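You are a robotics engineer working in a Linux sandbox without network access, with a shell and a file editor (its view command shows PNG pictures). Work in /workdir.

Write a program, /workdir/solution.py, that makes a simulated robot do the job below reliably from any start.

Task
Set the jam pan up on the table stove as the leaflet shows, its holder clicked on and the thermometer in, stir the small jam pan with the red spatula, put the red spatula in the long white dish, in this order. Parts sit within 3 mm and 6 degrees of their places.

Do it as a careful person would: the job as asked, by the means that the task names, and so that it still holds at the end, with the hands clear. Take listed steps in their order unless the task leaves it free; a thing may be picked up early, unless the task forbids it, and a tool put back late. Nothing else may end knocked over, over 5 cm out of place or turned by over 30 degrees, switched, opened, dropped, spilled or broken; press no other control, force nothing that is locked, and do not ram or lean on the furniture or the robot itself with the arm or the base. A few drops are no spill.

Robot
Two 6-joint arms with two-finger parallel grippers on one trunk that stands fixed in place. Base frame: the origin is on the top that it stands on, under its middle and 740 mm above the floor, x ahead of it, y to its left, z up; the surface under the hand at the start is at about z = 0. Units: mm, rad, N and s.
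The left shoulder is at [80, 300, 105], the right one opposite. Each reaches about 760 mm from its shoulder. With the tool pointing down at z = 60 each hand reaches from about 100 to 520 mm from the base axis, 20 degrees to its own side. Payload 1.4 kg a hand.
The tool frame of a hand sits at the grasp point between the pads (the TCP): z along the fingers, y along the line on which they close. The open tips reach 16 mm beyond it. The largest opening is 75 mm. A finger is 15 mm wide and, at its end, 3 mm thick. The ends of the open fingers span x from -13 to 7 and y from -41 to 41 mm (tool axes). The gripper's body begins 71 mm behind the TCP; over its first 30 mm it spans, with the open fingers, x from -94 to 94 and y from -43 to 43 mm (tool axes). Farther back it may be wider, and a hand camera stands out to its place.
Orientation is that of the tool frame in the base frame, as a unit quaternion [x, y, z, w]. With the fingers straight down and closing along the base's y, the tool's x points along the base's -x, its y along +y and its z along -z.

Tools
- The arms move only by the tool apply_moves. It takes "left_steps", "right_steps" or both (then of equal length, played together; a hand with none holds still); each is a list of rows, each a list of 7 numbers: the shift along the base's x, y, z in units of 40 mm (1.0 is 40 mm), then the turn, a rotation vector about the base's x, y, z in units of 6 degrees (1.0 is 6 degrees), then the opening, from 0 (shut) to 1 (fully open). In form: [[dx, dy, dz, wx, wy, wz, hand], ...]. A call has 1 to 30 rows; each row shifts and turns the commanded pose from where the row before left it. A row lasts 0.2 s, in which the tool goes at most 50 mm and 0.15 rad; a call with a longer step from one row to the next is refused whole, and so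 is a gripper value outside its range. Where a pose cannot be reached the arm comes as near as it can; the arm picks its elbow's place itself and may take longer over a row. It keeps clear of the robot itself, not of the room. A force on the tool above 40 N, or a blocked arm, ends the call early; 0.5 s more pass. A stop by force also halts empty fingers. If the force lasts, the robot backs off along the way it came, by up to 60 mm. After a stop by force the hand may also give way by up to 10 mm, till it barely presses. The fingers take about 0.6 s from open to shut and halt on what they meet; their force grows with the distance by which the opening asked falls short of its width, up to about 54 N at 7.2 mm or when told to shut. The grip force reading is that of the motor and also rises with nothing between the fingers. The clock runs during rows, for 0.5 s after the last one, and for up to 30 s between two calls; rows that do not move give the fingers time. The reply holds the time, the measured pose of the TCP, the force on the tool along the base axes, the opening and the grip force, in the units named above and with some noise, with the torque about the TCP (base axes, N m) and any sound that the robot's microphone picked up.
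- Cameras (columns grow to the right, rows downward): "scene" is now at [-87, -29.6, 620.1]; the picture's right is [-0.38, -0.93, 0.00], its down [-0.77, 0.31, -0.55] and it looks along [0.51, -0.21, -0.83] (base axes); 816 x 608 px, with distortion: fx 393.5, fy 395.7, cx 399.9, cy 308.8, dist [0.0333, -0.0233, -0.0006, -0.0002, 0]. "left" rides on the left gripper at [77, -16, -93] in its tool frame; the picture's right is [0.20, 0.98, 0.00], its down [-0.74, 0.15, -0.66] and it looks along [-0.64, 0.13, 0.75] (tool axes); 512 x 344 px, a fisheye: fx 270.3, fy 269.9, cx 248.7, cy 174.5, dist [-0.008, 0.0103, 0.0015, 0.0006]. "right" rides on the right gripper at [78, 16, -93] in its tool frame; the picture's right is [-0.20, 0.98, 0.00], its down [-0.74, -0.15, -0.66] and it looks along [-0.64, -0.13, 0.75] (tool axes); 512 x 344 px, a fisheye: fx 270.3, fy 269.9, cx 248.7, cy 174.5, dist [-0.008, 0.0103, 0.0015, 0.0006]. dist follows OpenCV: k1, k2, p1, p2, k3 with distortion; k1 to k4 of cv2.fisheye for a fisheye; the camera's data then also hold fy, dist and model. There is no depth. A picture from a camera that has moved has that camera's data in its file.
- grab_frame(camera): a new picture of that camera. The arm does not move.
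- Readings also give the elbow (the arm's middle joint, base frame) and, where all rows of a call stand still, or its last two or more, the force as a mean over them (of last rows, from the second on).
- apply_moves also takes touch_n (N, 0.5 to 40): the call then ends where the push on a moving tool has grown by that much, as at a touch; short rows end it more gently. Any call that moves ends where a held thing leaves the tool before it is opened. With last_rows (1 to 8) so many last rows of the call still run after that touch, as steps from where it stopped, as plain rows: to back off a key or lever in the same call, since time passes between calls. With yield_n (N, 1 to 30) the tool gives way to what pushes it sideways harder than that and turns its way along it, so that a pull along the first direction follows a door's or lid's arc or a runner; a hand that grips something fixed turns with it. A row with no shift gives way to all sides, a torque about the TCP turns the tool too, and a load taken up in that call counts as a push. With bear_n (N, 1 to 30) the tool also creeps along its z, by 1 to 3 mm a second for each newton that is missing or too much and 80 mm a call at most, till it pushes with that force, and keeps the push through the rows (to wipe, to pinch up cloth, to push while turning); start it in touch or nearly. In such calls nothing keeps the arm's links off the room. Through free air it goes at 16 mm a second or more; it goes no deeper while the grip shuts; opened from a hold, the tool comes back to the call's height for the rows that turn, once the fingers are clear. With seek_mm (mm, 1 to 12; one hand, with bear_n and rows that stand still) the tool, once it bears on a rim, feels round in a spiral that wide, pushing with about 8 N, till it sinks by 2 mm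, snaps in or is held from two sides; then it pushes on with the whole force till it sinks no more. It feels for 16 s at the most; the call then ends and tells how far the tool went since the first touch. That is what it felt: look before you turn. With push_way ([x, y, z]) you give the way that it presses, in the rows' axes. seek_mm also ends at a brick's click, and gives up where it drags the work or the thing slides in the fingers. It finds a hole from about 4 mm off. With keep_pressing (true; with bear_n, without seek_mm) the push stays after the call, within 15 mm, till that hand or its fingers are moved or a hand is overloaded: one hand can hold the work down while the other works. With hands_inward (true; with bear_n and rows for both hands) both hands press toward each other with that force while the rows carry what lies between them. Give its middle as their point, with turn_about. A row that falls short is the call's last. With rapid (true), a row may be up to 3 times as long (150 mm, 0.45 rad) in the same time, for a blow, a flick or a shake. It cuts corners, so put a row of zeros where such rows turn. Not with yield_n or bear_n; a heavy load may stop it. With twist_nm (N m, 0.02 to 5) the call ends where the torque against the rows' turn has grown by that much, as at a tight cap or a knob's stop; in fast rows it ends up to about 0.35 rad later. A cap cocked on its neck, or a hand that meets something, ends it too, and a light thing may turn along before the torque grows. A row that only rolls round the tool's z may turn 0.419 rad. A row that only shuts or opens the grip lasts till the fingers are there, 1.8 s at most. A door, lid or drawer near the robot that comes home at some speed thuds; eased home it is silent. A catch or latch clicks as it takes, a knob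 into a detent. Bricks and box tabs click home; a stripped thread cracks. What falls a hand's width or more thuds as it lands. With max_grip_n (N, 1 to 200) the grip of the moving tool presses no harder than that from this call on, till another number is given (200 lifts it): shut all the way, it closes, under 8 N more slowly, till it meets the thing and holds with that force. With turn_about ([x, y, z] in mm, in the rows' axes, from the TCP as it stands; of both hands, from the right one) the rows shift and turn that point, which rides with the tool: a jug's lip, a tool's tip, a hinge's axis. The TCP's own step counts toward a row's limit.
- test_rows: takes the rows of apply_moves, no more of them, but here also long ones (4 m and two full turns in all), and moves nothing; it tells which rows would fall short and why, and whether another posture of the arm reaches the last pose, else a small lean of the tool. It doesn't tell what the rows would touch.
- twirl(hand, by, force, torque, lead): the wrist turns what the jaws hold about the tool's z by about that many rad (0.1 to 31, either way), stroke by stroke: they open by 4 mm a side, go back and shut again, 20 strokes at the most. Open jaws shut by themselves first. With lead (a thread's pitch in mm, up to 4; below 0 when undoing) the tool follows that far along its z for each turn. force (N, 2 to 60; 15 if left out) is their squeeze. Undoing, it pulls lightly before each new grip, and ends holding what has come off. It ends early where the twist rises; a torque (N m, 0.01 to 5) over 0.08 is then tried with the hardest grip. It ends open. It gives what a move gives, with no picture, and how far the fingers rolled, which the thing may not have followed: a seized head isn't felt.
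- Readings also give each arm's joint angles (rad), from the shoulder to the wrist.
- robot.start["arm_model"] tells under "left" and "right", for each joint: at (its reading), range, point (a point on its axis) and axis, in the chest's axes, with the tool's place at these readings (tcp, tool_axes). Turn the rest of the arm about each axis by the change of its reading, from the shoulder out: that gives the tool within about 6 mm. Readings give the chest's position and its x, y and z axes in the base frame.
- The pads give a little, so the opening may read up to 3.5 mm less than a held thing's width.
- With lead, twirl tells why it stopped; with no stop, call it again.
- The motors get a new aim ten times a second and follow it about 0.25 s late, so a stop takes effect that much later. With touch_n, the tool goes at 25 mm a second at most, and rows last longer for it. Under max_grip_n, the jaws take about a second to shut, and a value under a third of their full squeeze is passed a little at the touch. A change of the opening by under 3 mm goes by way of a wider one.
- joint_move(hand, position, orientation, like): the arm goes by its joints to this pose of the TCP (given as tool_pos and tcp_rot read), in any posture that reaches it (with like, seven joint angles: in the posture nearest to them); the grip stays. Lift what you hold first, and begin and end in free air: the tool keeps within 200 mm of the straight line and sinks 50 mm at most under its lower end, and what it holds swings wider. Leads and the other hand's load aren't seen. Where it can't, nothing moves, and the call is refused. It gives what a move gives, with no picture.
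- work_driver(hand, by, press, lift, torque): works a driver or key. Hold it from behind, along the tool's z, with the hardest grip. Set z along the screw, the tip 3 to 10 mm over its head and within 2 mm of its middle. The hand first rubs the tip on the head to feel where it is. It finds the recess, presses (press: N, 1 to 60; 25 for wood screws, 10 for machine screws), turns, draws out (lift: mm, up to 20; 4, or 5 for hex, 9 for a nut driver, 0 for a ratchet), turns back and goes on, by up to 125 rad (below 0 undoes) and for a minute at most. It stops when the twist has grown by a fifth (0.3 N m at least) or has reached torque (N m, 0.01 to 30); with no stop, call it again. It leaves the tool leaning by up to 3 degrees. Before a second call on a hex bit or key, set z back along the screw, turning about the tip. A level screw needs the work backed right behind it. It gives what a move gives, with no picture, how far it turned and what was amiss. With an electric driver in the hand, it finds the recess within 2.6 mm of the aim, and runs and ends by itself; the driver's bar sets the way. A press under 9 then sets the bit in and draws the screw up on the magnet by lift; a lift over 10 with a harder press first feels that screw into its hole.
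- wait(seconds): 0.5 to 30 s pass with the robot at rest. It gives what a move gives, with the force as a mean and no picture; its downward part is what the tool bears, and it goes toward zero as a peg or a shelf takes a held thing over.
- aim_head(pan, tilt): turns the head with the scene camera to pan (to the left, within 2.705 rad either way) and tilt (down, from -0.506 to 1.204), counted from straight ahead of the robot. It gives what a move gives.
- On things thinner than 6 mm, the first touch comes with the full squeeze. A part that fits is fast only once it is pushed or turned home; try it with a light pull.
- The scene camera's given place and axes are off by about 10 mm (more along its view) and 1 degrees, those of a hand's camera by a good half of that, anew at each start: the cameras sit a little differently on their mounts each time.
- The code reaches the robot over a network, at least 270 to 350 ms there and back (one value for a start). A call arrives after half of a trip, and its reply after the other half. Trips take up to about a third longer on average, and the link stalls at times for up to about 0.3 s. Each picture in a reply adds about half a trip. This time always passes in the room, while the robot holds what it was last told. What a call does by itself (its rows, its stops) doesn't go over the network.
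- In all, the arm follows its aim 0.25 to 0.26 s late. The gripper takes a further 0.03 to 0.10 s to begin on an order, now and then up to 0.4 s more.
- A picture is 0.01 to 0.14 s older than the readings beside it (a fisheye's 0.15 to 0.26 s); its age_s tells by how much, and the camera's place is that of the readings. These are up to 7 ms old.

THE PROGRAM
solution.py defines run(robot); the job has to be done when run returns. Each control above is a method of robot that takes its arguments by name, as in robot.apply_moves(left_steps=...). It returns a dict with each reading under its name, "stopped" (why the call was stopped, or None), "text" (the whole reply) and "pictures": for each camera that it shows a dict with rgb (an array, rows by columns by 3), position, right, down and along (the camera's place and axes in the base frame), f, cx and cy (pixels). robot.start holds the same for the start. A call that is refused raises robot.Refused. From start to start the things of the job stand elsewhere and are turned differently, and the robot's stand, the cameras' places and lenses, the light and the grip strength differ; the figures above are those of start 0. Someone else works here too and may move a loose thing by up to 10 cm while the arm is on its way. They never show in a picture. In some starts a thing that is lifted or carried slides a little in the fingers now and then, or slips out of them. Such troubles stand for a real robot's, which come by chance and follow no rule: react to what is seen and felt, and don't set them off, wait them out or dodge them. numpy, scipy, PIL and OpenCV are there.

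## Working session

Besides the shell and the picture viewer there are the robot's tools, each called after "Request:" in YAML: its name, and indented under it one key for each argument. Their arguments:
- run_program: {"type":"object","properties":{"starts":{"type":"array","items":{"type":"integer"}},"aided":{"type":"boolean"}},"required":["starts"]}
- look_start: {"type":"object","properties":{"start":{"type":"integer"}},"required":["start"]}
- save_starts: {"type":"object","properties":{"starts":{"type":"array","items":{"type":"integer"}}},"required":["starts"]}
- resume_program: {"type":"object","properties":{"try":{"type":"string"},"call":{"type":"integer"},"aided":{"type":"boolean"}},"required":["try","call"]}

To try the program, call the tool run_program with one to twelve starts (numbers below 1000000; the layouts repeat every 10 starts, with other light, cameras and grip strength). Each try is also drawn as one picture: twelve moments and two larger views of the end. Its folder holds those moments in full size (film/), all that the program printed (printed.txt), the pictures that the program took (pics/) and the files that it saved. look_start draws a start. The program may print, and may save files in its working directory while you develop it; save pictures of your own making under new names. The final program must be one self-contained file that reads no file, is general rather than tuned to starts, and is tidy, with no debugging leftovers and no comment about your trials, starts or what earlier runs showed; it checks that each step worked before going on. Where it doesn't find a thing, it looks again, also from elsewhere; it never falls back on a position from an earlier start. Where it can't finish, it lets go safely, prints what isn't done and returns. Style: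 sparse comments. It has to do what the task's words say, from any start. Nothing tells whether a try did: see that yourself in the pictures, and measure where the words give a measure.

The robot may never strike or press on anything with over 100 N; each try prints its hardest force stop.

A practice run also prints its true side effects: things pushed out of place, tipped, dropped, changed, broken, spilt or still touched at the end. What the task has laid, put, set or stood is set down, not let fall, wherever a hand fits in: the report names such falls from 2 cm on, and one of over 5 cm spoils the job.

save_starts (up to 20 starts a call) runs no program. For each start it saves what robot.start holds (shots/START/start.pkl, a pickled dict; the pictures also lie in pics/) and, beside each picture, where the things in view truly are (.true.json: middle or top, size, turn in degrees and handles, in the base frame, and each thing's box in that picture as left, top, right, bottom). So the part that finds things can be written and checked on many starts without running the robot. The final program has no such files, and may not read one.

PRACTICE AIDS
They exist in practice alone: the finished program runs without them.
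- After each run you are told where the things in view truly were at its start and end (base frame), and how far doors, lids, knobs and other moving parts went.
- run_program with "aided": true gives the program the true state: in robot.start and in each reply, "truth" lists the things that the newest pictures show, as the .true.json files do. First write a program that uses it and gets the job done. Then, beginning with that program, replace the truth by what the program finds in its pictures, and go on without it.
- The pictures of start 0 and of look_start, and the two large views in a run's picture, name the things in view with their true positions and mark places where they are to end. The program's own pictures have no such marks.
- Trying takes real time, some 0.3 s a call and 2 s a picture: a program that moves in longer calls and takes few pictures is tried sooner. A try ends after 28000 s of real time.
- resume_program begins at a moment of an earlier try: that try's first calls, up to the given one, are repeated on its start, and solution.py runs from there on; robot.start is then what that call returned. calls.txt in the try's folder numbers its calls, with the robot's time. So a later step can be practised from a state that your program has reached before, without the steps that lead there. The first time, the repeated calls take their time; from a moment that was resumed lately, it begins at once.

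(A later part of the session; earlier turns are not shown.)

```bash
cd /workdir && cat src/p3_see.py src/p4_find.py
```

```text
# Pictures

# Middle and width of each paint in log lightness and in Lab chroma over lightness.
PAINTS = {
    "black": ([3.1, 0.03, 0.11], [0.6, 0.2, 0.28]), "brass": ([3.9, 0.13, 0.67], [1.0, 0.24, 0.18]),
    "cream": ([4.15, -0.01, 0.18], [0.9, 0.1, 0.15]), "purple": ([3.95, 0.14, -0.02], [0.8, 0.11, 0.22]),
    "red": ([3.8, 0.76, 0.52], [0.9, 0.33, 0.28]), "steel": ([4.1, 0.02, 0.09], [0.8, 0.11, 0.18]),
    "white": ([4.35, 0.0, 0.12], [0.65, 0.09, 0.15])}
Fit = namedtuple("Fit", "T information score border count share")


def tone(lab):
    light = np.maximum(lab[..., :1], 0) + 16
    return np.concatenate([np.log(light), lab[..., 1:] / light], -1)


def likeness(tones, middle, width):
    return 1 / (1 + np.sum(((tones - np.float32(middle)) / np.float32(width)) ** 2, -1) ** 2)


def white_balance(pictures):
    """Gains that bring the brightest pale spots of a camera's pictures to a standard off-white."""
    rgb = np.concatenate([cv2.blur(np.float32(picture["rgb"]), (3, 3))[::3, ::3].reshape(-1, 3) for picture in pictures])
    rgb = rgb[(rgb.max(1) < 250) & (rgb.min(1) > 0.62 * rgb.max(1))]
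    return np.array([0.74, 0.72, 0.66]) / np.median(rgb[rgb[:, 1] >= np.percentile(rgb[:, 1], 92)], axis=0)


def behind(P, tris):
    """Which points a closed mesh hides; both are given in the camera's frame."""
    a, b, c = tris[:, 0], tris[:, 1], tris[:, 2]
    out = np.zeros(len(P), bool)
    rays = unit(tris.reshape(-1, 3))
    axis = unit(rays.min(0) + rays.max(0))
    widest = (rays @ axis).min()
    near = unit(P) @ axis >= (widest if widest > 0 else -1)
    if near.any():
        volume = np.sum(a * np.cross(b, c), 1)
        k = volume < -1e-3
        Q = np.float32(P[near] - 0.6 * unit(P[near]))
        u, v, w = (Q @ np.float32(np.cross(m[k], n[k]) / volume[k, None]).T for m, n in ((b, c), (c, a), (a, b)))
        out[near] = ((u >= 0) & (v >= 0) & (w >= 0) & (u + v + w > 1)).any(1)
    return out


def camera_pose(picture):
    axes = np.array([picture["right"], picture["down"], picture["along"]], float).T
    return pose(Rotation.from_matrix(axes).as_matrix(), picture["position"])


class Shot:
    """One picture with its lens, and what of the robot stands in its view."""

    def __init__(self, camera, picture, gains):
        self.camera, self.T, self.q = camera, camera_pose(picture), {}
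        rgb = np.float32(picture["rgb"] * gains).clip(0, 1)
        self.lab = cv2.GaussianBlur(cv2.cvtColor(rgb, cv2.COLOR_RGB2Lab), (0, 0), 0.6)
        self.f = np.array([picture["f"], picture.get("fy", picture["f"])], float)
        self.c = np.array([picture["cx"], picture["cy"]], float)
        self.k = np.r_[np.asarray(picture.get("dist", []), float), np.zeros(5)][:5]
        self.fisheye = picture.get("model") == "fisheye"
        self.size = np.array(self.lab.shape[1::-1])
        self.gripper = np.zeros(self.lab.shape[:2], np.uint8)
        self.robot_tris, self.balls = [], np.zeros((0, 4))

    def lens(self, P):
        k = self.k
        if self.fisheye:
            r = np.hypot(P[..., 0], P[..., 1]) + 1e-9
            t = np.arctan2(r, P[..., 2])
            s = np.minimum(t, 1.3) ** 2
            u = P[..., :2] * (t * (1 + s * (k[0] + s * (k[1] + s * (k[2] + s * k[3])))) / r)[..., None]
        else:
            x, y = (P[..., i] / np.maximum(P[..., 2], 1e-3) for i in (0, 1))
            s = np.minimum(x * x + y * y, 2.5)
            g = 1 + s * (k[0] + s * (k[1] + s * k[4]))
            u = np.stack([x * g + 2 * k[2] * x * y + k[3] * (s + 2 * x * x),
                          y * g + 2 * k[3] * x * y + k[2] * (s + 2 * y * y)], -1)
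        return u * self.f + self.c

    def inside(self, P, border=4):
        uv = self.lens(P)
        ok = (P[..., 2] > 20) & (uv > border).all(-1) & (uv < self.size - 1 - border).all(-1)
        return ok & (norm(uv - self.c, axis=-1) < (284 - border if self.fisheye else 1.4 * self.f[0]))

    def under_gripper(self, uv):
        u, v = np.moveaxis(np.clip(np.rint(uv), 0, self.size - 1).astype(int), -1, 0)
        return self.gripper[v, u] > 0

    def under_arm(self, P):
        centres, radii = self.balls[:, :3], self.balls[:, 3] + 6
        along = unit(P) @ centres.T
        return ((np.sum(centres ** 2, 1) - along ** 2 < radii ** 2) & (along > radii)
                & (along < norm(P, axis=-1, keepdims=True))).any(-1)


class Outline:
    """The visible edge points of a mesh at the pose T in the camera's frame."""

    def __init__(self, shot, mesh, T, screens=(), most=500, near=False):
        P, D, N, paints = mesh.edge_points(inv(T)[:3, 3], 2.5 / shot.f[0], most)
        Q = xf(T, P)
        k = np.flatnonzero(~behind(Q, xf(T, mesh.tris)))
        whole = len(k)
        k = k[shot.inside(Q[k])]
        k = k[~shot.under_arm(Q[k])]
        k = k[~(shot.under_gripper(shot.lens(Q[k])) & ((paints[k] == "black") | (norm(Q[k], axis=1) > 140)))]
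        for tris in screens:
            k = k[~behind(Q[k], tris)]
        self.shot, self.count, self.share = shot, len(k), len(k) / max(whole, 1)
        self.P, self.paints, self.rim, self.range = P[k], paints[k], N[k].any(1), norm(Q[k], axis=1)
        self.uv = shot.lens(Q[k])
        slope = np.stack([(shot.lens(Q[k] + 0.01 * axis) - self.uv) / 0.01 for axis in T[:3, :3].T], -1)
        along = unit(np.einsum("ijk,ik->ij", slope, D[k]))
        normal = along[:, ::-1] * [-1, 1]
        g = np.einsum("ij,ijk->ik", normal, slope)
        outward = np.where(np.sum(g * N[k], 1) < 0, -1, 1)[:, None]
        self.along, self.normal, self.J = along, normal * outward, np.c_[g, np.cross(self.P, g)] * outward

    def scan(self, reach):
        """Contrast, and how like the wanted edge it is, at each half pixel across each point."""
        at = self.uv[:, None] + np.arange(-reach - 2, reach + 2.1, 0.5)[:, None] * self.normal[:, None]
        a, b, c = (cv2.remap(self.shot.lab, np.float32(at + side * self.along[:, None]), None, cv2.INTER_CUBIC,
                             borderMode=cv2.BORDER_REPLICATE) for side in (-1.2, 0, 1.2))
        lab, askew = (a + b + c) / 3, np.sum((a - c)[:, 4:-4] ** 2, 2)
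        contrast = norm(lab[:, 6:-2] + lab[:, 5:-3] - lab[:, 3:-5] - lab[:, 2:-6], axis=2) / 3
        like = self.likeness(lab)
        within, without = like[:, :-8], like[:, 8:]
        match = np.where(self.rim[:, None], within * (1 - 0.4 * without), np.maximum(within, without))
        contrast[self.shot.under_gripper(at[:, 4:-4]) & (self.range[:, None] > 140)] = 0
        return contrast, contrast ** 2 / (contrast ** 2 + askew + 2.5) * (0.3 + 0.7 * match)

    def border(self):
        """How clearly the paint ends at the silhouette."""
        at = self.uv[:, None] + np.array([-3, -2, -1, 2.5, 4])[:, None] * self.normal[:, None]
        like = self.likeness(cv2.remap(self.shot.lab, np.float32(at), None, cv2.INTER_LINEAR))
        step = (like[:, :3].max(1) - like[:, 3:].mean(1)).clip(0.03)
        groups = [self.rim & (self.paints == paint) for paint in set(self.paints)]
        logs = [np.log(step[k].mean()) for k in groups if k.sum() > 0.12 * self.rim.sum()]
        return np.exp(np.mean(logs)) if logs else 0.0

    def likeness(self, lab):
        return likeness(tone(lab), *np.moveaxis(np.array([PAINTS[paint] for paint in self.paints])[:, None], 2, 0))

    def offsets(self, width):
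        """How far the best nearby edge lies from each point, in pixels, and how good it is."""
        contrast, quality = self.scan(5)
        steps = np.arange(-4.5, 4.6, 0.5)
        a, b, c = contrast[:, :-2], contrast[:, 1:-1], contrast[:, 2:]
        quality = quality[:, 1:-1] * ((b >= a) & (b > c))
        best = np.argmax(quality * b ** 0.3 * np.exp(-0.5 * (steps / width) ** 2), 1)
        a, b, c, quality = (v[np.arange(self.count), best] for v in (a, b, c, quality))
        return steps[best] + np.clip(0.25 * (a - c) / np.minimum(a - 2 * b + c, -1e-6), -0.3, 0.3), quality


def search(outline, scatter, penalty):
    """The twist, drawn from about scatter, that lays an outline best on the picture's edges."""
    root = np.linalg.cholesky(scatter)
    reach = int(min(3 * norm(outline.J @ root) / outline.count ** 0.5 + 3, 70))
    quality = outline.scan(reach)[1]
    keep = np.arange(0, outline.count, 1 + outline.count // 200)
    quality, J = quality[keep], outline.J[keep]
    mean, rows = np.zeros(6), np.arange(len(keep))[:, None]
    for _ in range(6):
        blur = max(0.5 * norm(J @ root) / len(keep) ** 0.5, 0.5)
        soft = gaussian_filter1d(maximum_filter1d(quality, 2 * int(blur) + 1), blur)
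        soft[:, [0, -1]] = soft.mean(1, keepdims=True)
        x = mean + RANDOM.normal(size=(900, 6)) @ root.T
        columns = np.clip(2 * (J @ x.T + reach) + 0.5, 0, 4 * reach).astype(int)
        best = x[np.argsort(penalty(x) - soft[rows, columns].mean(0))[:40]]
        mean, root = best.mean(0), np.linalg.cholesky(1.2 * np.cov(best.T) + 1e-6 * scatter)
    return mean


def align(trace, T0, cov):
    """Fits a pose near T0 to a picture; trace gives the outline for a pose."""
    T, scatter, prior = T0, cov, np.linalg.inv(cov)
    outline = trace(T)
    while outline.count >= 12 and np.sum(outline.J @ scatter * outline.J) > outline.count:
        x0 = six(inv(T0) @ T)
        T = T @ twist(search(outline, scatter, lambda x: 0.002 * np.sum((x + x0) @ prior * (x + x0), 1)))
        outline, scatter = trace(T), scatter * 0.12
    for width in (2.0, 1.2):
        if outline.count < 12:
            return None
        r, quality = outline.offsets(width)
        sigma = np.hypot(0.4, 0.3 * outline.shot.f[0] / outline.range)
        x0, x = six(inv(T0) @ T), np.zeros(6)
        for _ in range(4):
            agree = 1 / (1 + ((r - outline.J @ x) / (width * sigma)) ** 2)
            weight = quality * agree / sigma ** 2 * 1.2 / outline.count ** 0.5
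            information = outline.J.T @ (outline.J * weight[:, None])
            x = np.linalg.solve(information + prior, outline.J.T @ (weight * r) - prior @ x0)
        score = np.mean(quality * np.exp(-0.5 * ((r - outline.J @ x) / (2 * sigma)) ** 2))
        T = T @ twist(x)
        fit = Fit(T, information, score, outline.border(), outline.count, outline.share)
        outline = trace(T) if width > 1.5 else outline
    return fit


# What the robot believes

class World:
    """A tree of frames (cameras, arms, things) whose errors share one Kalman filter."""

    def __init__(self, start):
        names = ["scene camera", *MESH] + [h + part for h in SIDE for part in ("", " base", " joints", " sag", " camera")]
        self.slot = {name: slice(6 * i, 6 * i + 6) for i, name in enumerate(names)}
        self.P = np.zeros((6 * len(names),) * 2)
        self.local, self.parent, self.values = {}, {}, {}
        self.q, self.link_q, self.opening, self.gains = {}, {}, {}, {}
        self.put("scene camera", camera_pose(start["pictures"]["scene"]), spread([8, 8, 14], 0.8))
        for hand in SIDE:
            self.q[hand] = self.link_q[hand] = read_joints(start, hand)
            self.opening[hand] = start[hand + "_opening"]
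            for part, mean, deviation in ((" joints", [0, 0.5, 0.5, 0, 0, 0], [0.45, 0.7, 0.7, 2.6, 1.8, 2.6]),
                                          (" sag", [0, 0.04, 0, 0.3, 0.7, 0.5], [0.01, 0.04, 0.04, 0.2, 0.2, 0.3])):
                self.values[hand + part] = np.radians(mean)
                self.P[self.slot[hand + part], self.slot[hand + part]] = np.diag(np.radians(deviation) ** 2)
            self.put(hand + " base", turn(Y_AXIS, -DEG), spread([11, 3.5, 3], [0.25, 0.5, 0.05]))
            self.put(hand, np.eye(4), TOOL_NOISE, hand + " base")
            self.put(hand + " camera", MOUNT[hand], spread([4, 4, 8], 0.5), hand)

    def put(self, name, local, cov, parent=None):
        s = self.slot[name]
        self.local[name], self.parent[name] = local, parent
        self.P[s], self.P[:, s] = 0, 0
        self.P[s, s] = cov

    def chain(self, name):
        """A frame's pose, and how its twist in the base frame depends on the filter's state."""
        if name is None:
            return np.eye(4), np.zeros((6, len(self.P)))
        T, J = self.chain(self.parent[name])
        if name in SIDE:
            frames = link_frames(name, self.posture(name))
            J[:, self.slot[name + " joints"]] = adjoint(T) @ joint_twists(name, frames)
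            J[:, self.slot[name + " sag"]] = J[:, self.slot[name + " joints"]] * own_load(name, self.q[name])
            T = T @ frames[-1] @ TOOL_OFFSET
        T = T @ self.local[name]
        J[:, self.slot[name]] = adjoint(T)
        return T, J

    def __getitem__(self, name):
        if name in SIDE:
            return self.tool(name, self.posture(name))
        return self[self.parent[name]] @ self.local[name] if name else np.eye(4)

    def bend(self, hand, q):
        """How far the joints truly stand beyond their readings."""
        return self.values[hand + " joints"] + self.values[hand + " sag"] * own_load(hand, q)

    def posture(self, hand):
        return self.link_q[hand] + self.bend(hand, self.q[hand])

    def tool(self, hand, q):
        return self.local[hand + " base"] @ fk(hand, q) @ TOOL_OFFSET @ self.local[hand]

    def reach(self, hand, T):
        """Postures for true tool poses, and their least distance to a limit (below 0: out of reach)."""
        q, room = ik(hand, inv(self.local[hand + " base"]) @ T @ inv(TOOL_OFFSET @ self.local[hand]))
        motors = q - self.values[hand + " joints"]
        return q, np.minimum(np.minimum(motors - Q_LOW, Q_HIGH - motors).min(-1), room / 100)

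    def balls(self, hand, q, carried=np.zeros((0, 4))):
        return xf_balls(self.local[hand + " base"], arm_balls(hand, q, carried))

    def read(self, reply):
        for hand in SIDE:
            self.moved(hand, read_joints(reply, hand))
            self.opening[hand] = reply[hand + "_opening"]

    def moved(self, hand, q):
        s, keep = self.slot[hand], np.exp(-np.abs(q - self.q[hand]).max() / 0.5)
        self.q[hand], self.link_q[hand] = q, np.clip(self.link_q[hand], q - BACKLASH, q + BACKLASH)
        self.local[hand] = twist(keep * six(self.local[hand]))
        self.P[s] *= keep
        self.P[:, s] *= keep
        self.P[s, s] += (1 - keep ** 2) * TOOL_NOISE

    def things(self):
        return [name for name in MESH if name in self.local]

    def holder_of(self, name):
        return self.parent[name] if self.parent[name] in SIDE else None

    def riders(self, frame):
        """The things that move with a frame."""
        direct = [name for name in self.things() if self.parent[name] == frame]
        return direct + [name for child in direct for name in self.riders(child)]

    def middle(self, name):
        return xf(self[name], MESH[name].middle)[0]

    def looseness(self, name, mm, degrees):
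        """A thing's own covariance for sliding on what it stands on, or between the fingers."""
        if self.parent[name] in SIDE:
            A, cov = adjoint(inv(self.local[name])), spread([mm, 0.3 * mm, mm], [0.5 * degrees, degrees, 0.5 * degrees])
        else:
            A = adjoint(inv(self[name]) @ pose(p=self.middle(name)))
            height, tilt = np.minimum(PARTS[name].slack, (mm, degrees))
            cov = spread([mm, mm, height], [tilt, tilt, degrees])
        return A @ cov @ A.T

    def enter(self, name, T, mm, degrees, parent=None):
        self.put(name, inv(self[parent]) @ T, 0, parent)
        self.loosen(name, mm, degrees)

    def attach(self, name, parent, mm, degrees, spin=0.0):
        """Lets a thing ride on another frame, turned about its own axis by spin."""
        T, H, _ = self.relative(parent, name)
        F = np.eye(len(self.P))
        F[self.slot[name]] = adjoint(turn(UP, -spin)) @ H
        self.local[name], self.parent[name], self.P = T @ turn(UP, spin), parent, F @ self.P @ F.T
        self.loosen(name, mm, degrees)

    def loosen(self, name, mm, degrees):
        self.P[self.slot[name], self.slot[name]] += self.looseness(name, mm, degrees)

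    def relative(self, frame, name):
        """A thing's pose in a frame, how its own twist depends on the state, and that twist's covariance."""
        (A, JA), (B, JB) = self.chain(frame), self.chain(name)
        H = adjoint(inv(B)) @ (JB - JA)
        return inv(A) @ B, H, H @ self.P @ H.T + spread(0.01, 0.001)

    def correct(self, frame, name, fit):
        for _ in range(3):
            T, H, S = self.relative(frame, name)
            error = six(inv(T) @ fit.T)
            weight = np.linalg.solve(np.eye(6) + fit.information @ S, fit.information)
            if error @ weight @ error < 30:
                break
            self.loosen(name, max(norm(error[:3]), 1), max(norm(error[3:]) / DEG, 1))
        gain = self.P @ H.T @ weight
        self.P -= gain @ H @ self.P
        self.P = (self.P + self.P.T) / 2
        step = gain @ error
        for key in self.local:
            self.local[key] = self.local[key] @ twist(step[self.slot[key]])
        for key in self.values:
            self.values[key] = self.values[key] + step[self.slot[key]]

    def fingers(self, hand):
        return {side: shift(0, side * self.opening[hand] / 2) for side in FINGERS}

    def find_mount(self, hand, pictures):
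        """Measures where a hand's camera sits from the outline of its open fingers."""
        mesh = Mesh(*((xf(T, FINGERS[side].tris.reshape(-1, 3)), np.arange(FINGERS[side].tris.size // 3).reshape(-1, 3),
                       "black") for side, T in self.fingers(hand).items()))
        mesh.sharp[:] = False
        cuff, A = Mesh(box(-80, 8, -70, 70, -130, -44, "black")), adjoint(MOUNT[hand])
        fits = [align(lambda T: Outline(shot, mesh, T, [xf(T, cuff.tris)], 900), inv(MOUNT[hand]),
                      A @ spread([4, 4, 8], 0.4) @ A.T)
                for shot in 2 * [Shot(hand, picture, self.gains[hand]) for picture in pictures]]
        fit = max(filter(None, fits), key=lambda fit: fit.score)
        self.put(hand + " camera", inv(fit.T), spread(0.25, 0.08), hand)

    def shot(self, camera, picture, q=None):
        shot = Shot(camera + " camera", picture, self.gains[camera])
        shot.q = dict(q or self.q)
        self.recall(shot)
        view = inv(shot.T)
        for hand in SIDE:
            tool = view @ self[hand]
            tris = [xf(tool @ T, FINGERS[side].tris) for side, T in self.fingers(hand).items()]
            shot.robot_tris += tris
            balls = xf_balls(view, self.balls(hand, self.posture(hand)))
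            shot.balls = np.r_[shot.balls, balls[:10] if hand == camera else balls]
            if hand == camera:
                for corners in np.concatenate(tris + [xf(tool, PALM.tris)]):
                    rim = np.concatenate(np.linspace(corners, np.roll(corners, -1, 0), 8, axis=1))
                    if (rim[:, 2] > 5).any():
                        cv2.fillPoly(shot.gripper, [np.int32(np.rint(shot.lens(rim[rim[:, 2] > 5])))], 1)
                shot.gripper = cv2.dilate(shot.gripper, np.ones((7, 7), np.uint8))
        return shot

    def recall(self, shot):
        """Goes back to the arms' postures of an earlier picture."""
        for hand in SIDE:
            self.moved(hand, shot.q[hand])
        shot.T = self[shot.camera]
        return shot

    def screens(self, shot, name):
        view = inv(shot.T)
        return shot.robot_tris + [xf(view @ self[other], MESH[other].tris) for other in self.things() if other != name]

    def tracer(self, shot, name):
        screens = self.screens(shot, name)
        return lambda T: Outline(shot, MESH[name], T, screens)

    def measure(self, shot, name, wide=True):
        T, _, S = self.relative(shot.camera, name)
        trace = self.tracer(shot, name)
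        fit = align(trace, T, 2 * S + self.looseness(name, 0.7, 0.7))
        if wide and fit and fit.share > 0.3 and merit(name, fit) < 0.95:
            other = align(trace, T, 2 * S + self.looseness(name, 7, 5))
            if merit(name, other) > merit(name, fit) + 0.12 and other.share > 0.3:
                return other
        return fit

    def observe(self, shot, names=None):
        """Corrects the beliefs by a picture, beginning with what shows best; gives the fits that were believed."""
        names, seen = [name for name in names or MESH if name in self.local], {}
        fits = {name: self.measure(shot, name) for name in names}
        order = sorted((name for name in names if fits[name]), key=lambda name: -evidence(name, fits[name]))
        for name in order:
            fit = self.measure(shot, name) if seen else fits[name]
            T, _, S = self.relative(shot.camera, name)
            doubt = np.trace(S[:3, :3]) ** 0.5 / MESH[name].radius
            if merit(name, fit) > (0.4 if self.holder_of(name) else 0.55) and fit.share > min(0.15 + 2 * doubt, 0.45):
                self.loosen(name, 0.1, 0.1)
                self.correct(shot.camera, name, fit)
                seen[name], shot.T = fit, self[shot.camera]
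        return seen


def merit(name, fit):
    """How well a fit matches; about 1 where the thing truly is."""
    return fit.score * fit.border ** 0.35 / PARTS[name].clarity if fit else 0.0


def evidence(name, fit):
    return (merit(name, fit) - 0.5) * (fit.count * fit.share) ** 0.5


# Finding things

CELL, GRAIN = 50, 2.5
TABLE = np.stack(np.meshgrid(-100 + GRAIN * np.arange(9 * CELL), -1125 + GRAIN * np.arange(16 * CELL), indexing="ij"), -1)


def ground(world, point, name):
    """The height of what a thing at a point would lie on."""
    if name in ("stove", "dish"):
        return 0.0
    for other, top in (("stove", PLATE), ("dish", DISH_FLOOR)):
        if other in world.local and (np.abs(xf(inv(world[other]), point)[0]) < MESH[other].corners.max(0))[:2].all():
            return top
    return BOARD


def edge_maps(shot, height, paints):
    """Seen from straight above: how well each spot passes for the border of a paint, in each of 16 directions."""
    Q = xf(inv(shot.T), np.dstack([TABLE, np.full(TABLE.shape[:2], height)])[2::5, 2::5])
    size = TABLE.shape[1::-1]
    uv = shot.lens(Q)
    blind = ~shot.inside(Q) | shot.under_arm(Q) | shot.under_gripper(uv)
    blind = cv2.resize(np.uint8(blind), size, interpolation=cv2.INTER_NEAREST) > 0
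    lab = cv2.remap(shot.lab, cv2.resize(np.float32(uv), size), None, cv2.INTER_LINEAR)
    contrast = cv2.morphologyEx(lab, cv2.MORPH_GRADIENT, np.ones((3, 3))) ** 2 @ np.ones(3, np.float32)
    contrast /= contrast + 30
    tones, maps = tone(lab), []
    for paint in paints:
        like = likeness(tones, *PAINTS[paint])
        down, across = (cv2.Sobel(like, -1, dx, 1 - dx, ksize=5) / 44 * contrast for dx in (0, 1))
        for a in circle(16):
            step = -np.cos(a) * down - np.sin(a) * across - np.abs(np.sin(a) * down - np.cos(a) * across) * 0.5
            step = cv2.blur(cv2.dilate(np.sqrt(np.float32(step).clip(0, 1)), np.ones((3, 3))), (3, 3))
            maps.append(np.where(blind, 60, 255 * step).astype(np.uint8))
    return np.array(maps)


def guesses(world, shot, name, rests, near=None):
    """Scored poses at which a thing's silhouette fits a picture."""
    mesh, eye, pad = MESH[name], shot.T[:3, 3], 2 * CELL
    paints = np.unique(mesh.paints)
    base = ground(world, np.zeros(3) if near is None else near, name)
    height = base + xf(rests[0], mesh.middle)[0, 2]
    maps = np.pad(edge_maps(shot, height, paints), ((0, 0), (pad, pad), (pad, pad)))
    windows = np.lib.stride_tricks.sliding_window_view(maps, (CELL, CELL), (1, 2))
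    span = 2 * PI / PARTS[name].symmetry
    turns = np.concatenate([turn(UP, np.arange(0, span, 7 / mesh.radius)) @ rest for rest in rests])
    turns[:, :2, 3] -= xf(turns, mesh.middle[None])[:, 0, :2]
    found = []
    for i, j in product(range(CELL, 7 * CELL, CELL), range(2 * CELL, 14 * CELL, CELL)):
        centre = np.r_[TABLE[i + CELL // 2, j + CELL // 2], base]
        if near is not None and norm((centre - near)[:2]) > 230:
            continue
        if unit(eye - centre)[2] < 0.3 or not shot.inside(xf(inv(shot.T), centre), -40)[0]:
            continue
        for T in shift(*centre) @ turns:
            P, D, N, paint = mesh.edge_points(xf(inv(T), eye)[0], 0.004, 110)
            rim = N.any(1)
            rays, D, N = xf(T, P[rim]) - eye, D[rim] @ T[:3, :3].T, N[rim] @ T[:3, :3].T
            at = (eye[:2] + rays[:, :2] * (height - eye[2]) / rays[:, 2:] - centre[:2]) / GRAIN
            at = np.rint(at).clip(-pad, pad).astype(int) + [i + pad, j + pad]
            out = np.cross(rays, D)
            out *= np.sign(np.sum(out * N, 1))[:, None]
            way = np.rint(np.arctan2(out[:, 1], out[:, 0]) * 8 / PI).astype(int) % 16
            score = windows[16 * np.searchsorted(paints, paint[rim]) + way, at[:, 0], at[:, 1]].sum(0, np.uint16)
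            best = np.array(np.unravel_index(score.argmax(), score.shape))
            found.append((score.max() / rim.sum(), shift(*(best - CELL // 2) * GRAIN) @ T))
    found = sorted(found, key=lambda item: -item[0])[:40]
    rays = [xf(T, mesh.middle)[0] - eye for _, T in found]
    return [(score, shift(*ray * (ground(world, eye + ray, name) - base) / ray[2]) @ T)
            for (score, T), ray in zip(found, rays)]


def locate(world, shots, name, rests, near=None):
    """Looks for a thing all over some pictures and enters it where they agree on it."""
    skin, radius = MESH[name].skin, MESH[name].radius
    found = [guess for shot in shots for guess in guesses(world, world.recall(shot), name, rests, near)]
    others = set(world.things()) - {name, "pan", "dish", *world.riders(name)}
    beliefs = dict(world.local), dict(world.parent), world.P.copy()
    tried, best = [], (0.0,)
    for _, T in sorted(found, key=lambda guess: -guess[0]):
        if len(tried) > 7 + 3 * len(rests) or best[0] > 0.95:
            break
        if (any(norm(xf(T - K, skin), axis=1).max() < 0.3 * radius for K in tried)
                or any(np.mean(gap_to(other, xf(inv(world[other]) @ T, skin)) < 0) > 0.1 for other in others)):
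            continue
        tried.append(T)
        world.enter(name, T, 5, 300 / radius)
        fits = [(shot, world.measure(world.recall(shot), name, False)) for shot in shots]
        fits = [(merit(name, fit), fit.share ** 2, shot, fit) for shot, fit in fits if fit]
        total = sum(m * w for m, w, *_ in fits) / (sum(w for _, w, *_ in fits) + 0.2)
        if total > best[0]:
            best = total, T, *max(fits, key=lambda f: f[0] * f[1])[2:]
    if best[0] < 0.66:
        world.local, world.parent, world.P = beliefs
        return False
    _, T, shot, fit = best
    world.enter(name, T, 15, 600 / radius)
    world.correct(world.recall(shot).camera, name, fit)
    world.recall(shots[-1])
    return True


def notch_votes(world, shot):
    """How much the crown's top stands out from its neighbourhood, all round its edge."""
    probe = np.array(list(product(np.linspace(-4.5, 4.5, 13), (-22, -23.5, -25), [16.3])))
    Q = xf(world.relative(shot.camera, "crown")[0] @ turn(UP, circle(72)), probe)
    spots = Q.mean(1)
    hidden = ~shot.inside(spots, 12) | shot.under_arm(spots) | shot.under_gripper(shot.lens(Q)).any(1)
    for tris in world.screens(shot, "crown"):
        hidden |= behind(spots, tris)
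    colour = cv2.remap(shot.lab, np.float32(shot.lens(Q)), None, cv2.INTER_LINEAR).mean(1)
    colour[hidden] = np.nan
    votes = np.sum((colour - np.roll(colour, 5, 0)) * (colour - np.roll(colour, -5, 0)), 1)
    return gaussian_filter1d(np.nan_to_num(votes).clip(0) ** 0.5, 1, mode="wrap")


def turn_votes(world, shot, name):
    """How much a picture speaks for each of the turns in which a thing's body looks the same."""
    if name == "crown":
        return notch_votes(world, shot)
    T, screens, votes = world.relative(shot.camera, name)[0], world.screens(shot, name), []
    for spin in turn(UP, circle(PARTS[name].symmetry)):
        outline = Outline(shot, MESH[name], T @ spin, screens, 2500)
        marked = np.isin(outline.paints, ["white", "black", "red"])
        r, quality = outline.offsets(1.5) if marked.any() else np.zeros((2, outline.count))
        votes.append(np.sum((quality * np.exp(-0.5 * (r / 1.3) ** 2) - 0.25)[marked]))
    return np.array(votes)


def review(world, shots, names, former=None):
    """Refines things by pictures, and tells by knob, ribs and notch which way stove, pan and crown face."""
    votes = {}
    for shot in shots:
        for name in {"stove", "pan", "crown"} & set(world.observe(world.recall(shot), names)):
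            votes[name] = votes.get(name, 0) + turn_votes(world, shot, name)
    for name, tally in votes.items():
        spins = circle(len(tally))
        if name in (former or {}):
            tally = tally + 2 * np.cos(heading(world[name]) + spins - heading(former[name]))
        world.attach(name, world.parent[name], 0, 3 * (name == "crown"), spins[tally.argmax()])
```

```bash
cd /workdir && cat src/p5_plan.py
```

```text
# Planning

class Trouble(Exception):
    """Something did not go as planned."""


class Lost(Trouble):
    def __init__(self, name):
        super().__init__(f"the {name} is not where it was")
        self.name = name


def block(x0, x1, y0, y1, z0, z1):
    def distance(P):
        d = np.maximum([x0, y0, z0] - P, P - [x1, y1, z1])
        return norm(d.clip(0), axis=-1) + np.minimum(d.max(-1), 0)
    return distance


def tube(r0, r1, z0, z1):
    section = block(r0 or -r1, r1, -999, 999, z0, z1)
    return lambda P: section(np.stack([np.hypot(P[..., 0], P[..., 1]), 0 * P[..., 1], P[..., 2]], -1))


def around(count, solid):
    return [lambda P, R=R: solid(P @ R) for R in rot(np.outer(circle(count), UP))]


SOLIDS = {
    "stove": [block(-121, 121, -121, 121, 0, PLATE), block(59, 86, -132, -120, 16, 42), tube(0, 10, 0, 65),
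              block(-3, 3, -28, -22, 0, 72)],
    "crown": [tube(0, 28, 0, 16)], "lid": [tube(0, 27, 0, 16)],
    "support": [tube(81, 88, 0, 8), *around(4, block(36, 87, -3, 3, 29, 35)), *around(4, block(81, 87, -3, 3, 0, 43))],
    "pan": [tube(73, 77, 0, 75), tube(0, 75, 0, 40), *around(2, block(75, 110, -33, 33, 63, 72)),
            block(-16, 16, 76, 82, 53, 74)],
    "holder": [block(-18, 18, -14, 2, 0, 28), block(-9, 9, 2, 14, 2, 32)],
    "thermometer": [block(-14, 14, -5, 5, 0, 205)],
    "spatula": [block(-26, 26, -3, 3, 0, 75), block(-9, 9, -4, 4, 75, 250)],
    "dish": [block(-145, 145, -45, 45, 0, DISH_FLOOR), *around(2, block(-145, 145, 41, 45, 0, 15)),
             *around(2, block(138, 145, -45, 45, 0, 15))]}


def gap_to(name, P):
    return np.min([solid(P) for solid in SOLIDS[name]], 0)


Grip = namedtuple("Grip", "grasps costs widths opening force weight")
Places = namedtuple("Places", "poses costs sweep")
BACK_OFF = shift(z=-45)


def make_grip(name, force, weight, *kinds):
    """Tool poses on a thing. Each kind has spots (y along the closing line, z toward the upright hand),
    tilts in degrees, depths of the fingertips below the spot, and the width between the fingers."""
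    grasps, costs, widths = map(np.array, zip(*[
        (spot @ turn(UP, flip) @ turn(Y_AXIS, PI - tilt) @ shift(depth / 7, 0, depth - 15),
         1.5 * np.sin(tilt) ** 2 + 2 * (depth != depths[0]) + rank, width)
        for rank, (spots, tilts, depths, width) in enumerate(kinds)
        for spot, flip, tilt, depth in product(spots, circle(2), np.radians(tilts), depths)]))
    palm = xf_balls(grasps, np.r_[palm_balls("left"), palm_balls("right")])
    free = (gap_to(name, palm[..., :3]) - palm[..., 3]).min(1) > 4
    return Grip(grasps[free], costs[free], widths[free], min(widths.max() + 20, 75), force, weight)


ACROSS, FLAT = turn(UP, PI / 2), turn(Y_AXIS, PI / 2)
GRIPS = {name: make_grip(name, *rest) for name, *rest in (
    ("crown", 30, 2.4, (turn(UP, np.radians(range(30, 151, 15))) @ shift(z=10), [-15, 0, 15, 28], [6], 57.6)),
    ("lid", 25, 0.9, (turn(UP, circle(12)[:6]) @ shift(z=12), [0, 14, 26], [3.5], 52.8)),
    ("support", 200, 2.6, (turn(UP, circle(4)) @ shift(54, 0, 32), [-15, 0, 15, 30], [13], 5.8)),
    ("pan", 200, 6.2, (turn(UP, np.radians([-38, 38, *range(135, 226, 15)])) @ shift(0, 76, 62) @ turn(X_AXIS, -2 * DEG),
                     [0, 10, 20, 30], [15], 3.1)),
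    ("holder", 200, 0, ([shift(0, -5.5, 24) @ ACROSS], range(-20, 41, 10), [4], 35.8),
     ([shift(z=20)], [10, 20, 30], [14], 27.7)),
    ("thermometer", 25, 0.5, (shift(z=[75, 120, 187]) @ ACROSS @ FLAT, range(0, 360, 15), [10, 3], 28),
     (shift(z=[120, 187]) @ FLAT, range(0, 360, 15), [14], 8)),
    ("spatula", 200, 0.4, (shift(z=[130, 230]) @ ACROSS @ FLAT, range(0, 360, 15), [10, 3], 18.4),
     (shift(z=[130, 230]) @ FLAT, range(0, 360, 15), [14], 8.2)))}


def lifted(*heights):
    return shift(z=np.array(heights, float))


class Planner:
    """Knows what is in the way, and chooses grasps, routes and lookouts."""

    def __init__(self, world):
        self.world, self.first, self.meetings = world, {}, {}
        self.unknown = np.ones(TABLE.shape[:2], np.uint8)
        self.height, self.room = np.full(TABLE.shape[:2], 115.0), [tube(0, 45, 0, 900)]

    def cells(self, P):
        return np.clip((P[:, :2] - TABLE[0, 0]) / GRAIN, 0, np.array(TABLE.shape[:2]) - 1).astype(np.int32)

    def footprint(self, name):
        return cv2.convexHull(self.cells(xf(self.world[name], MESH[name].skin))[:, ::-1].copy())

    def map_room(self):
        """Takes all that lies away from the job's things for clutter, and what lies beyond them for walls."""
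        world, spots = self.world, []
        for name in world.things():
            self.first.setdefault(name, world[name])
            spots.append(xf(world[name], MESH[name].skin))
            cv2.fillConvexPoly(self.unknown, self.footprint(name), 0)
        spots, dish = np.concatenate(spots), world.middle("dish")
        self.unknown[TABLE[..., 0] < spots[:, 0].min() + 30] = 0
        self.height = np.clip(1.6 * (GRAIN * cv2.distanceTransform(self.unknown, cv2.DIST_L2, 3) - 25), BOARD, 115)
        cv2.fillConvexPoly(self.height, self.footprint("dish"), 0)
        low, high, far = min(spots[:, 1].min(), -300) - 140, max(spots[:, 1].max(), 300) + 140, spots[:, 0].max()
        self.room[1:] = [lambda P: np.min([P[:, 1] - low, high - P[:, 1], far + 100 - P[:, 0]], 0),
                         lambda P: np.maximum(0.8 * (far - 80 - P[:, 0]) + 0.6 * P[:, 2], 155 - np.abs(P[:, 1] - dish[1]))]

    def clearance(self, balls, without=()):
        """How far sets of balls stay from the room and from the things."""
        P = balls[..., :3].reshape(-1, 3)
        gap = np.min([P[:, 2] - self.height[tuple(self.cells(P).T)]] + [solid(P) for solid in self.room], 0)
        for name in set(self.world.things()) - set(without):
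            T, mesh = self.world[name], MESH[name]
            near = np.flatnonzero(norm(P - xf(T, mesh.middle), axis=1) < mesh.radius + 90)
            if len(near):
                gap[near] = np.minimum(gap[near], gap_to(name, xf(inv(T), P[near])))
        return (gap.reshape(balls.shape[:-1]) - balls[..., 3] * 1.15).min(-1)

    def carried(self, hand):
        """Balls in the tool's frame that cover its fingers and what they hold."""
        world = self.world
        skins = [xf(inv(world[hand]) @ world[name], MESH[name].skin) for name in world.riders(hand)]
        return np.concatenate([finger_balls(world.opening[hand])] + [dots(skin) for skin in skins])

    def freedom(self, hand, other_postures=()):
        """A function that tells how far postures keep an arm and its load from everything else."""
        world, other, carried = self.world, OTHER[hand], self.carried(hand)
        neighbour = np.concatenate(world.balls(other, np.array([world.posture(other), *other_postures]), self.carried(other)))
        foot = np.array([[60, 300 * SIDE[hand], 40, 60]])

        def gaps(q):
            balls = world.balls(hand, q, carried)
            return np.min([self.clearance(balls[:, 3:], world.riders(hand)), ball_gap(balls, neighbour) - 5,
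                           ball_gap(balls[:, 13:], balls[:, :8]), ball_gap(balls[:, 13:], foot)], 0)
        return gaps

    def within_limits(self, hand, q):
        offset = self.world.values[hand + " joints"]
        return np.clip(q, Q_LOW + offset + 0.04, Q_HIGH + offset - 0.04)

    def route(self, hand, goal):
        """Postures between which an arm can go straight to a goal; a pan stays level."""
        world, start, gaps = self.world, self.world.posture(hand), self.freedom(hand)
        level = world.local["pan"] if "pan" in world.riders(hand) else None
        ends = np.array([start, goal])
        end_gaps, end_spots = gaps(ends), world.tool(hand, ends)[:, :3, 3]

        def risk(q):
            T = world.tool(hand, q)
            wanted = np.minimum(end_gaps - 2 + 0.25 * norm(T[:, None, :3, 3] - end_spots, axis=2), 25).min(1)
            short = wanted - gaps(q)
            if level is not None:
                short = np.maximum(short, 3 * (np.arccos((T @ level)[:, 2, 2].clip(-1, 1)) / DEG - 7))
            return np.where(short > np.maximum(0.7 * wanted, 3), np.inf, short.clip(0) / 30)

        for count in (0, 40, 150, 400):
            T = world.tool(hand, start + RANDOM.random((count + 1, 1)) * (goal - start))
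            offsets = RANDOM.normal(size=(count + 1, 3)) * count ** 0.5 * [6, 6, 4] + [-20, 0, 50]
            if level is None:
                vias = world.reach(hand, pose(p=offsets) @ T)[0] + RANDOM.normal(size=(count + 1, 6)) * count / 1500
            else:
                T = T @ level
                T = pose(p=T[:, :3, 3] + offsets) @ turn(UP, heading(T) + RANDOM.normal(0, 0.2, count + 1))
                vias = world.reach(hand, T @ inv(level))[0]
            vias = self.within_limits(hand, vias)
            nodes = np.r_[ends, vias[np.isfinite(risk(vias))][:count]]
            lengths = norm((nodes[:, None] - nodes) * [1, 1, 1, 0.6, 0.5, 0.4], axis=2) + 0.05
            costs, checked = lengths.copy(), set()
            for _ in range(20 + count):
                totals, before = dijkstra(costs, indices=1, return_predecessors=True)
                if totals[0] > lengths[0, 1] + 0.02 + count / 30:
                    break
                path = [0]
                while path[-1] != 1:
                    path.append(before[path[-1]])
                legs = set(zip(path, path[1:])) - checked
                if not legs:
                    return nodes[path[1:]]
                for i, j in legs:
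                    costs[i, j] = costs[j, i] = lengths[i, j] + risk(
                        np.linspace(nodes[i], nodes[j], int(lengths[i, j] / 0.03) + 2)[1:-1]).sum()
                    checked |= {(i, j), (j, i)}
        raise Trouble(f"the {hand} arm finds no free way")

    def lookout(self, hand, point, other_postures=(), watch=True):
        """A posture well clear of the other arm's coming ones, from which the hand's camera sees a point."""
        world, count = self.world, 6000
        rays = unit(RANDOM.normal(size=(count, 3)) * [1, 1, 0.4] - 0.8 * UP)
        distance = 170 + 500 * RANDOM.random(count) ** 2
        right = unit(np.cross(RANDOM.normal(size=(count, 3)) + 2 * UP, rays))
        cameras = pose(np.stack([right, np.cross(rays, right), rays], -1), point - distance[:, None] * rays)
        q, margin = world.reach(hand, cameras @ turn(X_AXIS, -0.2) @ inv(world.local[hand + " camera"]))
        costs = watch * distance / 100 + 0.3 * norm(q - world.posture(hand), axis=1)
        best = np.flatnonzero(margin > 0.1)
        best = best[np.argsort(costs[best])]
        gaps, other = self.freedom(hand, other_postures), OTHER[hand]
        screen = world.balls(other, [world.posture(other), *other_postures][-1])
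        for k in np.array_split(best, len(best) // 30 + 1):
            sight = dots(np.linspace(point - 45 * rays[k], cameras[k, :3, 3], 12, axis=1))
            hidden = np.minimum(ball_gap(sight, screen) - 15, self.clearance(sight, world.riders(other))) < 5
            free = (gaps(q[k]) > 40) & ~(hidden & watch)
            if free.any():
                return q[k[free.argmax()]]
        return world.posture(hand)

    def grasp_costs(self, hand, name, places, grasps):
        """How awkward it is to take or leave a thing at each place with each grasp."""
        world = self.world
        tools = (places.poses[:, None] @ grasps)[:, :, None]
        q, margin = world.reach(hand, np.concatenate([tools @ BACK_OFF, places.sweep @ tools], 2))
        margin = margin.min(2)
        costs, ok = np.full(margin.shape, np.inf), margin > 0.02
        balls = world.balls(hand, q[ok], finger_balls(GRIPS[name].opening))[:, :, 3:]
        gap = self.clearance(balls, [name, *world.riders(name)]).min(1)
        gap = np.minimum(gap, ball_gap(balls[:, 0, 10:25], balls[:, 0, :5]))
        costs[ok] = np.where(gap > -1, 0.12 / margin[ok] + 5 / (gap.clip(-1) + 2), np.inf)
        return costs + np.reshape(places.costs, (-1, 1))

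    def table_stops(self, name):
        """Free places on the boards at which a thing can be set down for a new grasp."""
        if name not in ("pan", "holder", "crown", "support"):
            return Places(np.zeros((0, 4, 4)), 0, lifted(0))
        pan, support, crown = (self.first[other][:3, 3] for other in ("pan", "support", "crown"))
        spots = np.array([pan, 0.75 * pan + 0.25 * support, 0.45 * pan + 0.55 * support, crown]) * [1, 1, 0]
        poses = np.concatenate(pose(p=spots + BOARD * UP)[:, None] @ turn(UP, circle(24)))
        skins = xf_balls(shift(z=15) @ poses, dots(MESH[name].skin))
        return Places(poses[self.clearance(skins, [name]) > 12], 5, lifted(0, 40))

    def handovers(self, name):
        """The cost of passing a thing between each left and each right grasp, and where to do it."""
        if name not in self.meetings:
            count, grip = 400, GRIPS[name]
            poses = pose(Rotation.from_quat(RANDOM.normal(size=(count, 4))).as_matrix(),
                         RANDOM.uniform([220, -130, 180], [450, 130, 400], (count, 3))) @ pose(p=-MESH[name].middle)
            places = Places(poses[self.clearance(xf_balls(poses, dots(MESH[name].skin)), [name]) > 40], 2, lifted(0))
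            left, right = (np.float32(self.grasp_costs(hand, name, places, grip.grasps)) for hand in SIDE)
            bodies = [xf_balls(grip.grasps, np.r_[palm_balls(hand), finger_balls(grip.opening)[::3]]) for hand in SIDE]
            gap = np.array([ball_gap(body, bodies[1]) for body in bodies[0]])
            best = np.array([(column[:, None] + right).argmin(0) for column in left.T])
            costs = np.take_along_axis(left.T, best, 1) + np.take_along_axis(right, best, 0)
            self.meetings[name] = np.where(gap > 25, costs + 40 / gap.clip(25), np.inf), places.poses[best]
        return self.meetings[name]

    def plan(self, name, goal, afterwards=None):
        """The next step that brings a thing to a goal: its kind, the hand, the index of its grasp or place, and the place."""
        world, grip, holder = self.world, GRIPS[name], self.world.holder_of(name)
        grasps, entry, steps = {hand: grip.grasps.copy() for hand in SIDE}, {}, {}
        held = norm((grip.grasps - inv(world.local[name])) * [1, 1, 1, 0.02], axis=(1, 2)).argmin()
        for hand in SIDE:
            entry[hand] = np.full(len(grip.grasps), np.inf)
            if hand == holder:
                entry[hand][held], grasps[hand][held] = 0, inv(world.local[name])
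            elif not holder:
                way = norm(world.reach(hand, world[name] @ grip.grasps @ BACK_OFF)[0] - world.posture(hand), axis=1)
                here = Places(world[name][None], 0, lifted(0, 30))
                entry[hand] = self.grasp_costs(hand, name, here, grip.grasps)[0] + grip.costs + way.clip(0, 0.5)
            steps[hand] = {"finish": self.grasp_costs(hand, name, goal, grasps[hand])}
            if afterwards:
                steps[hand]["finish"] += self.grasp_costs(hand, name, afterwards, grasps[hand]).min(0).clip(0, 15)

        def remaining(hand):
            return np.min([costs.min(0, initial=np.inf) for costs in steps[hand].values()], 0)

        if min((entry[hand] + remaining(hand)).min() for hand in SIDE) > 8:
            stops = self.table_stops(name)
            at_stop = {hand: self.grasp_costs(hand, name, stops, grasps[hand]) for hand in SIDE}
            for _ in range(2):
                onward = {hand: remaining(hand) + grip.costs for hand in SIDE}
                from_stop = np.min([(at_stop[hand] + onward[hand]).min(1) for hand in SIDE], 0)
                for hand in SIDE:
                    steps[hand]["rest"] = at_stop[hand] + from_stop[:, None]
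                    if name in ("thermometer", "spatula"):
                        passing = self.handovers(name)[0]
                        steps[hand]["pass"] = (passing.T if hand == "left" else passing) + onward[OTHER[hand]][:, None]
        hand = min(SIDE, key=lambda hand: (entry[hand] + remaining(hand)).min())
        totals = entry[hand] + remaining(hand)
        self.total = totals.min()
        if np.isinf(totals.min()):
            raise Trouble(f"no grasp brings the {name} to its place")
        if not holder:
            return "take", hand, totals.argmin(), None
        kind = min(steps[hand], key=lambda kind: steps[hand][kind][:, held].min(initial=np.inf))
        k = steps[hand][kind][:, held].argmin()
        if kind == "pass":
            return kind, hand, k, self.handovers(name)[1][(held, k) if hand == "left" else (k, held)]
        return kind, hand, k, (stops if kind == "rest" else goal).poses[k]
```

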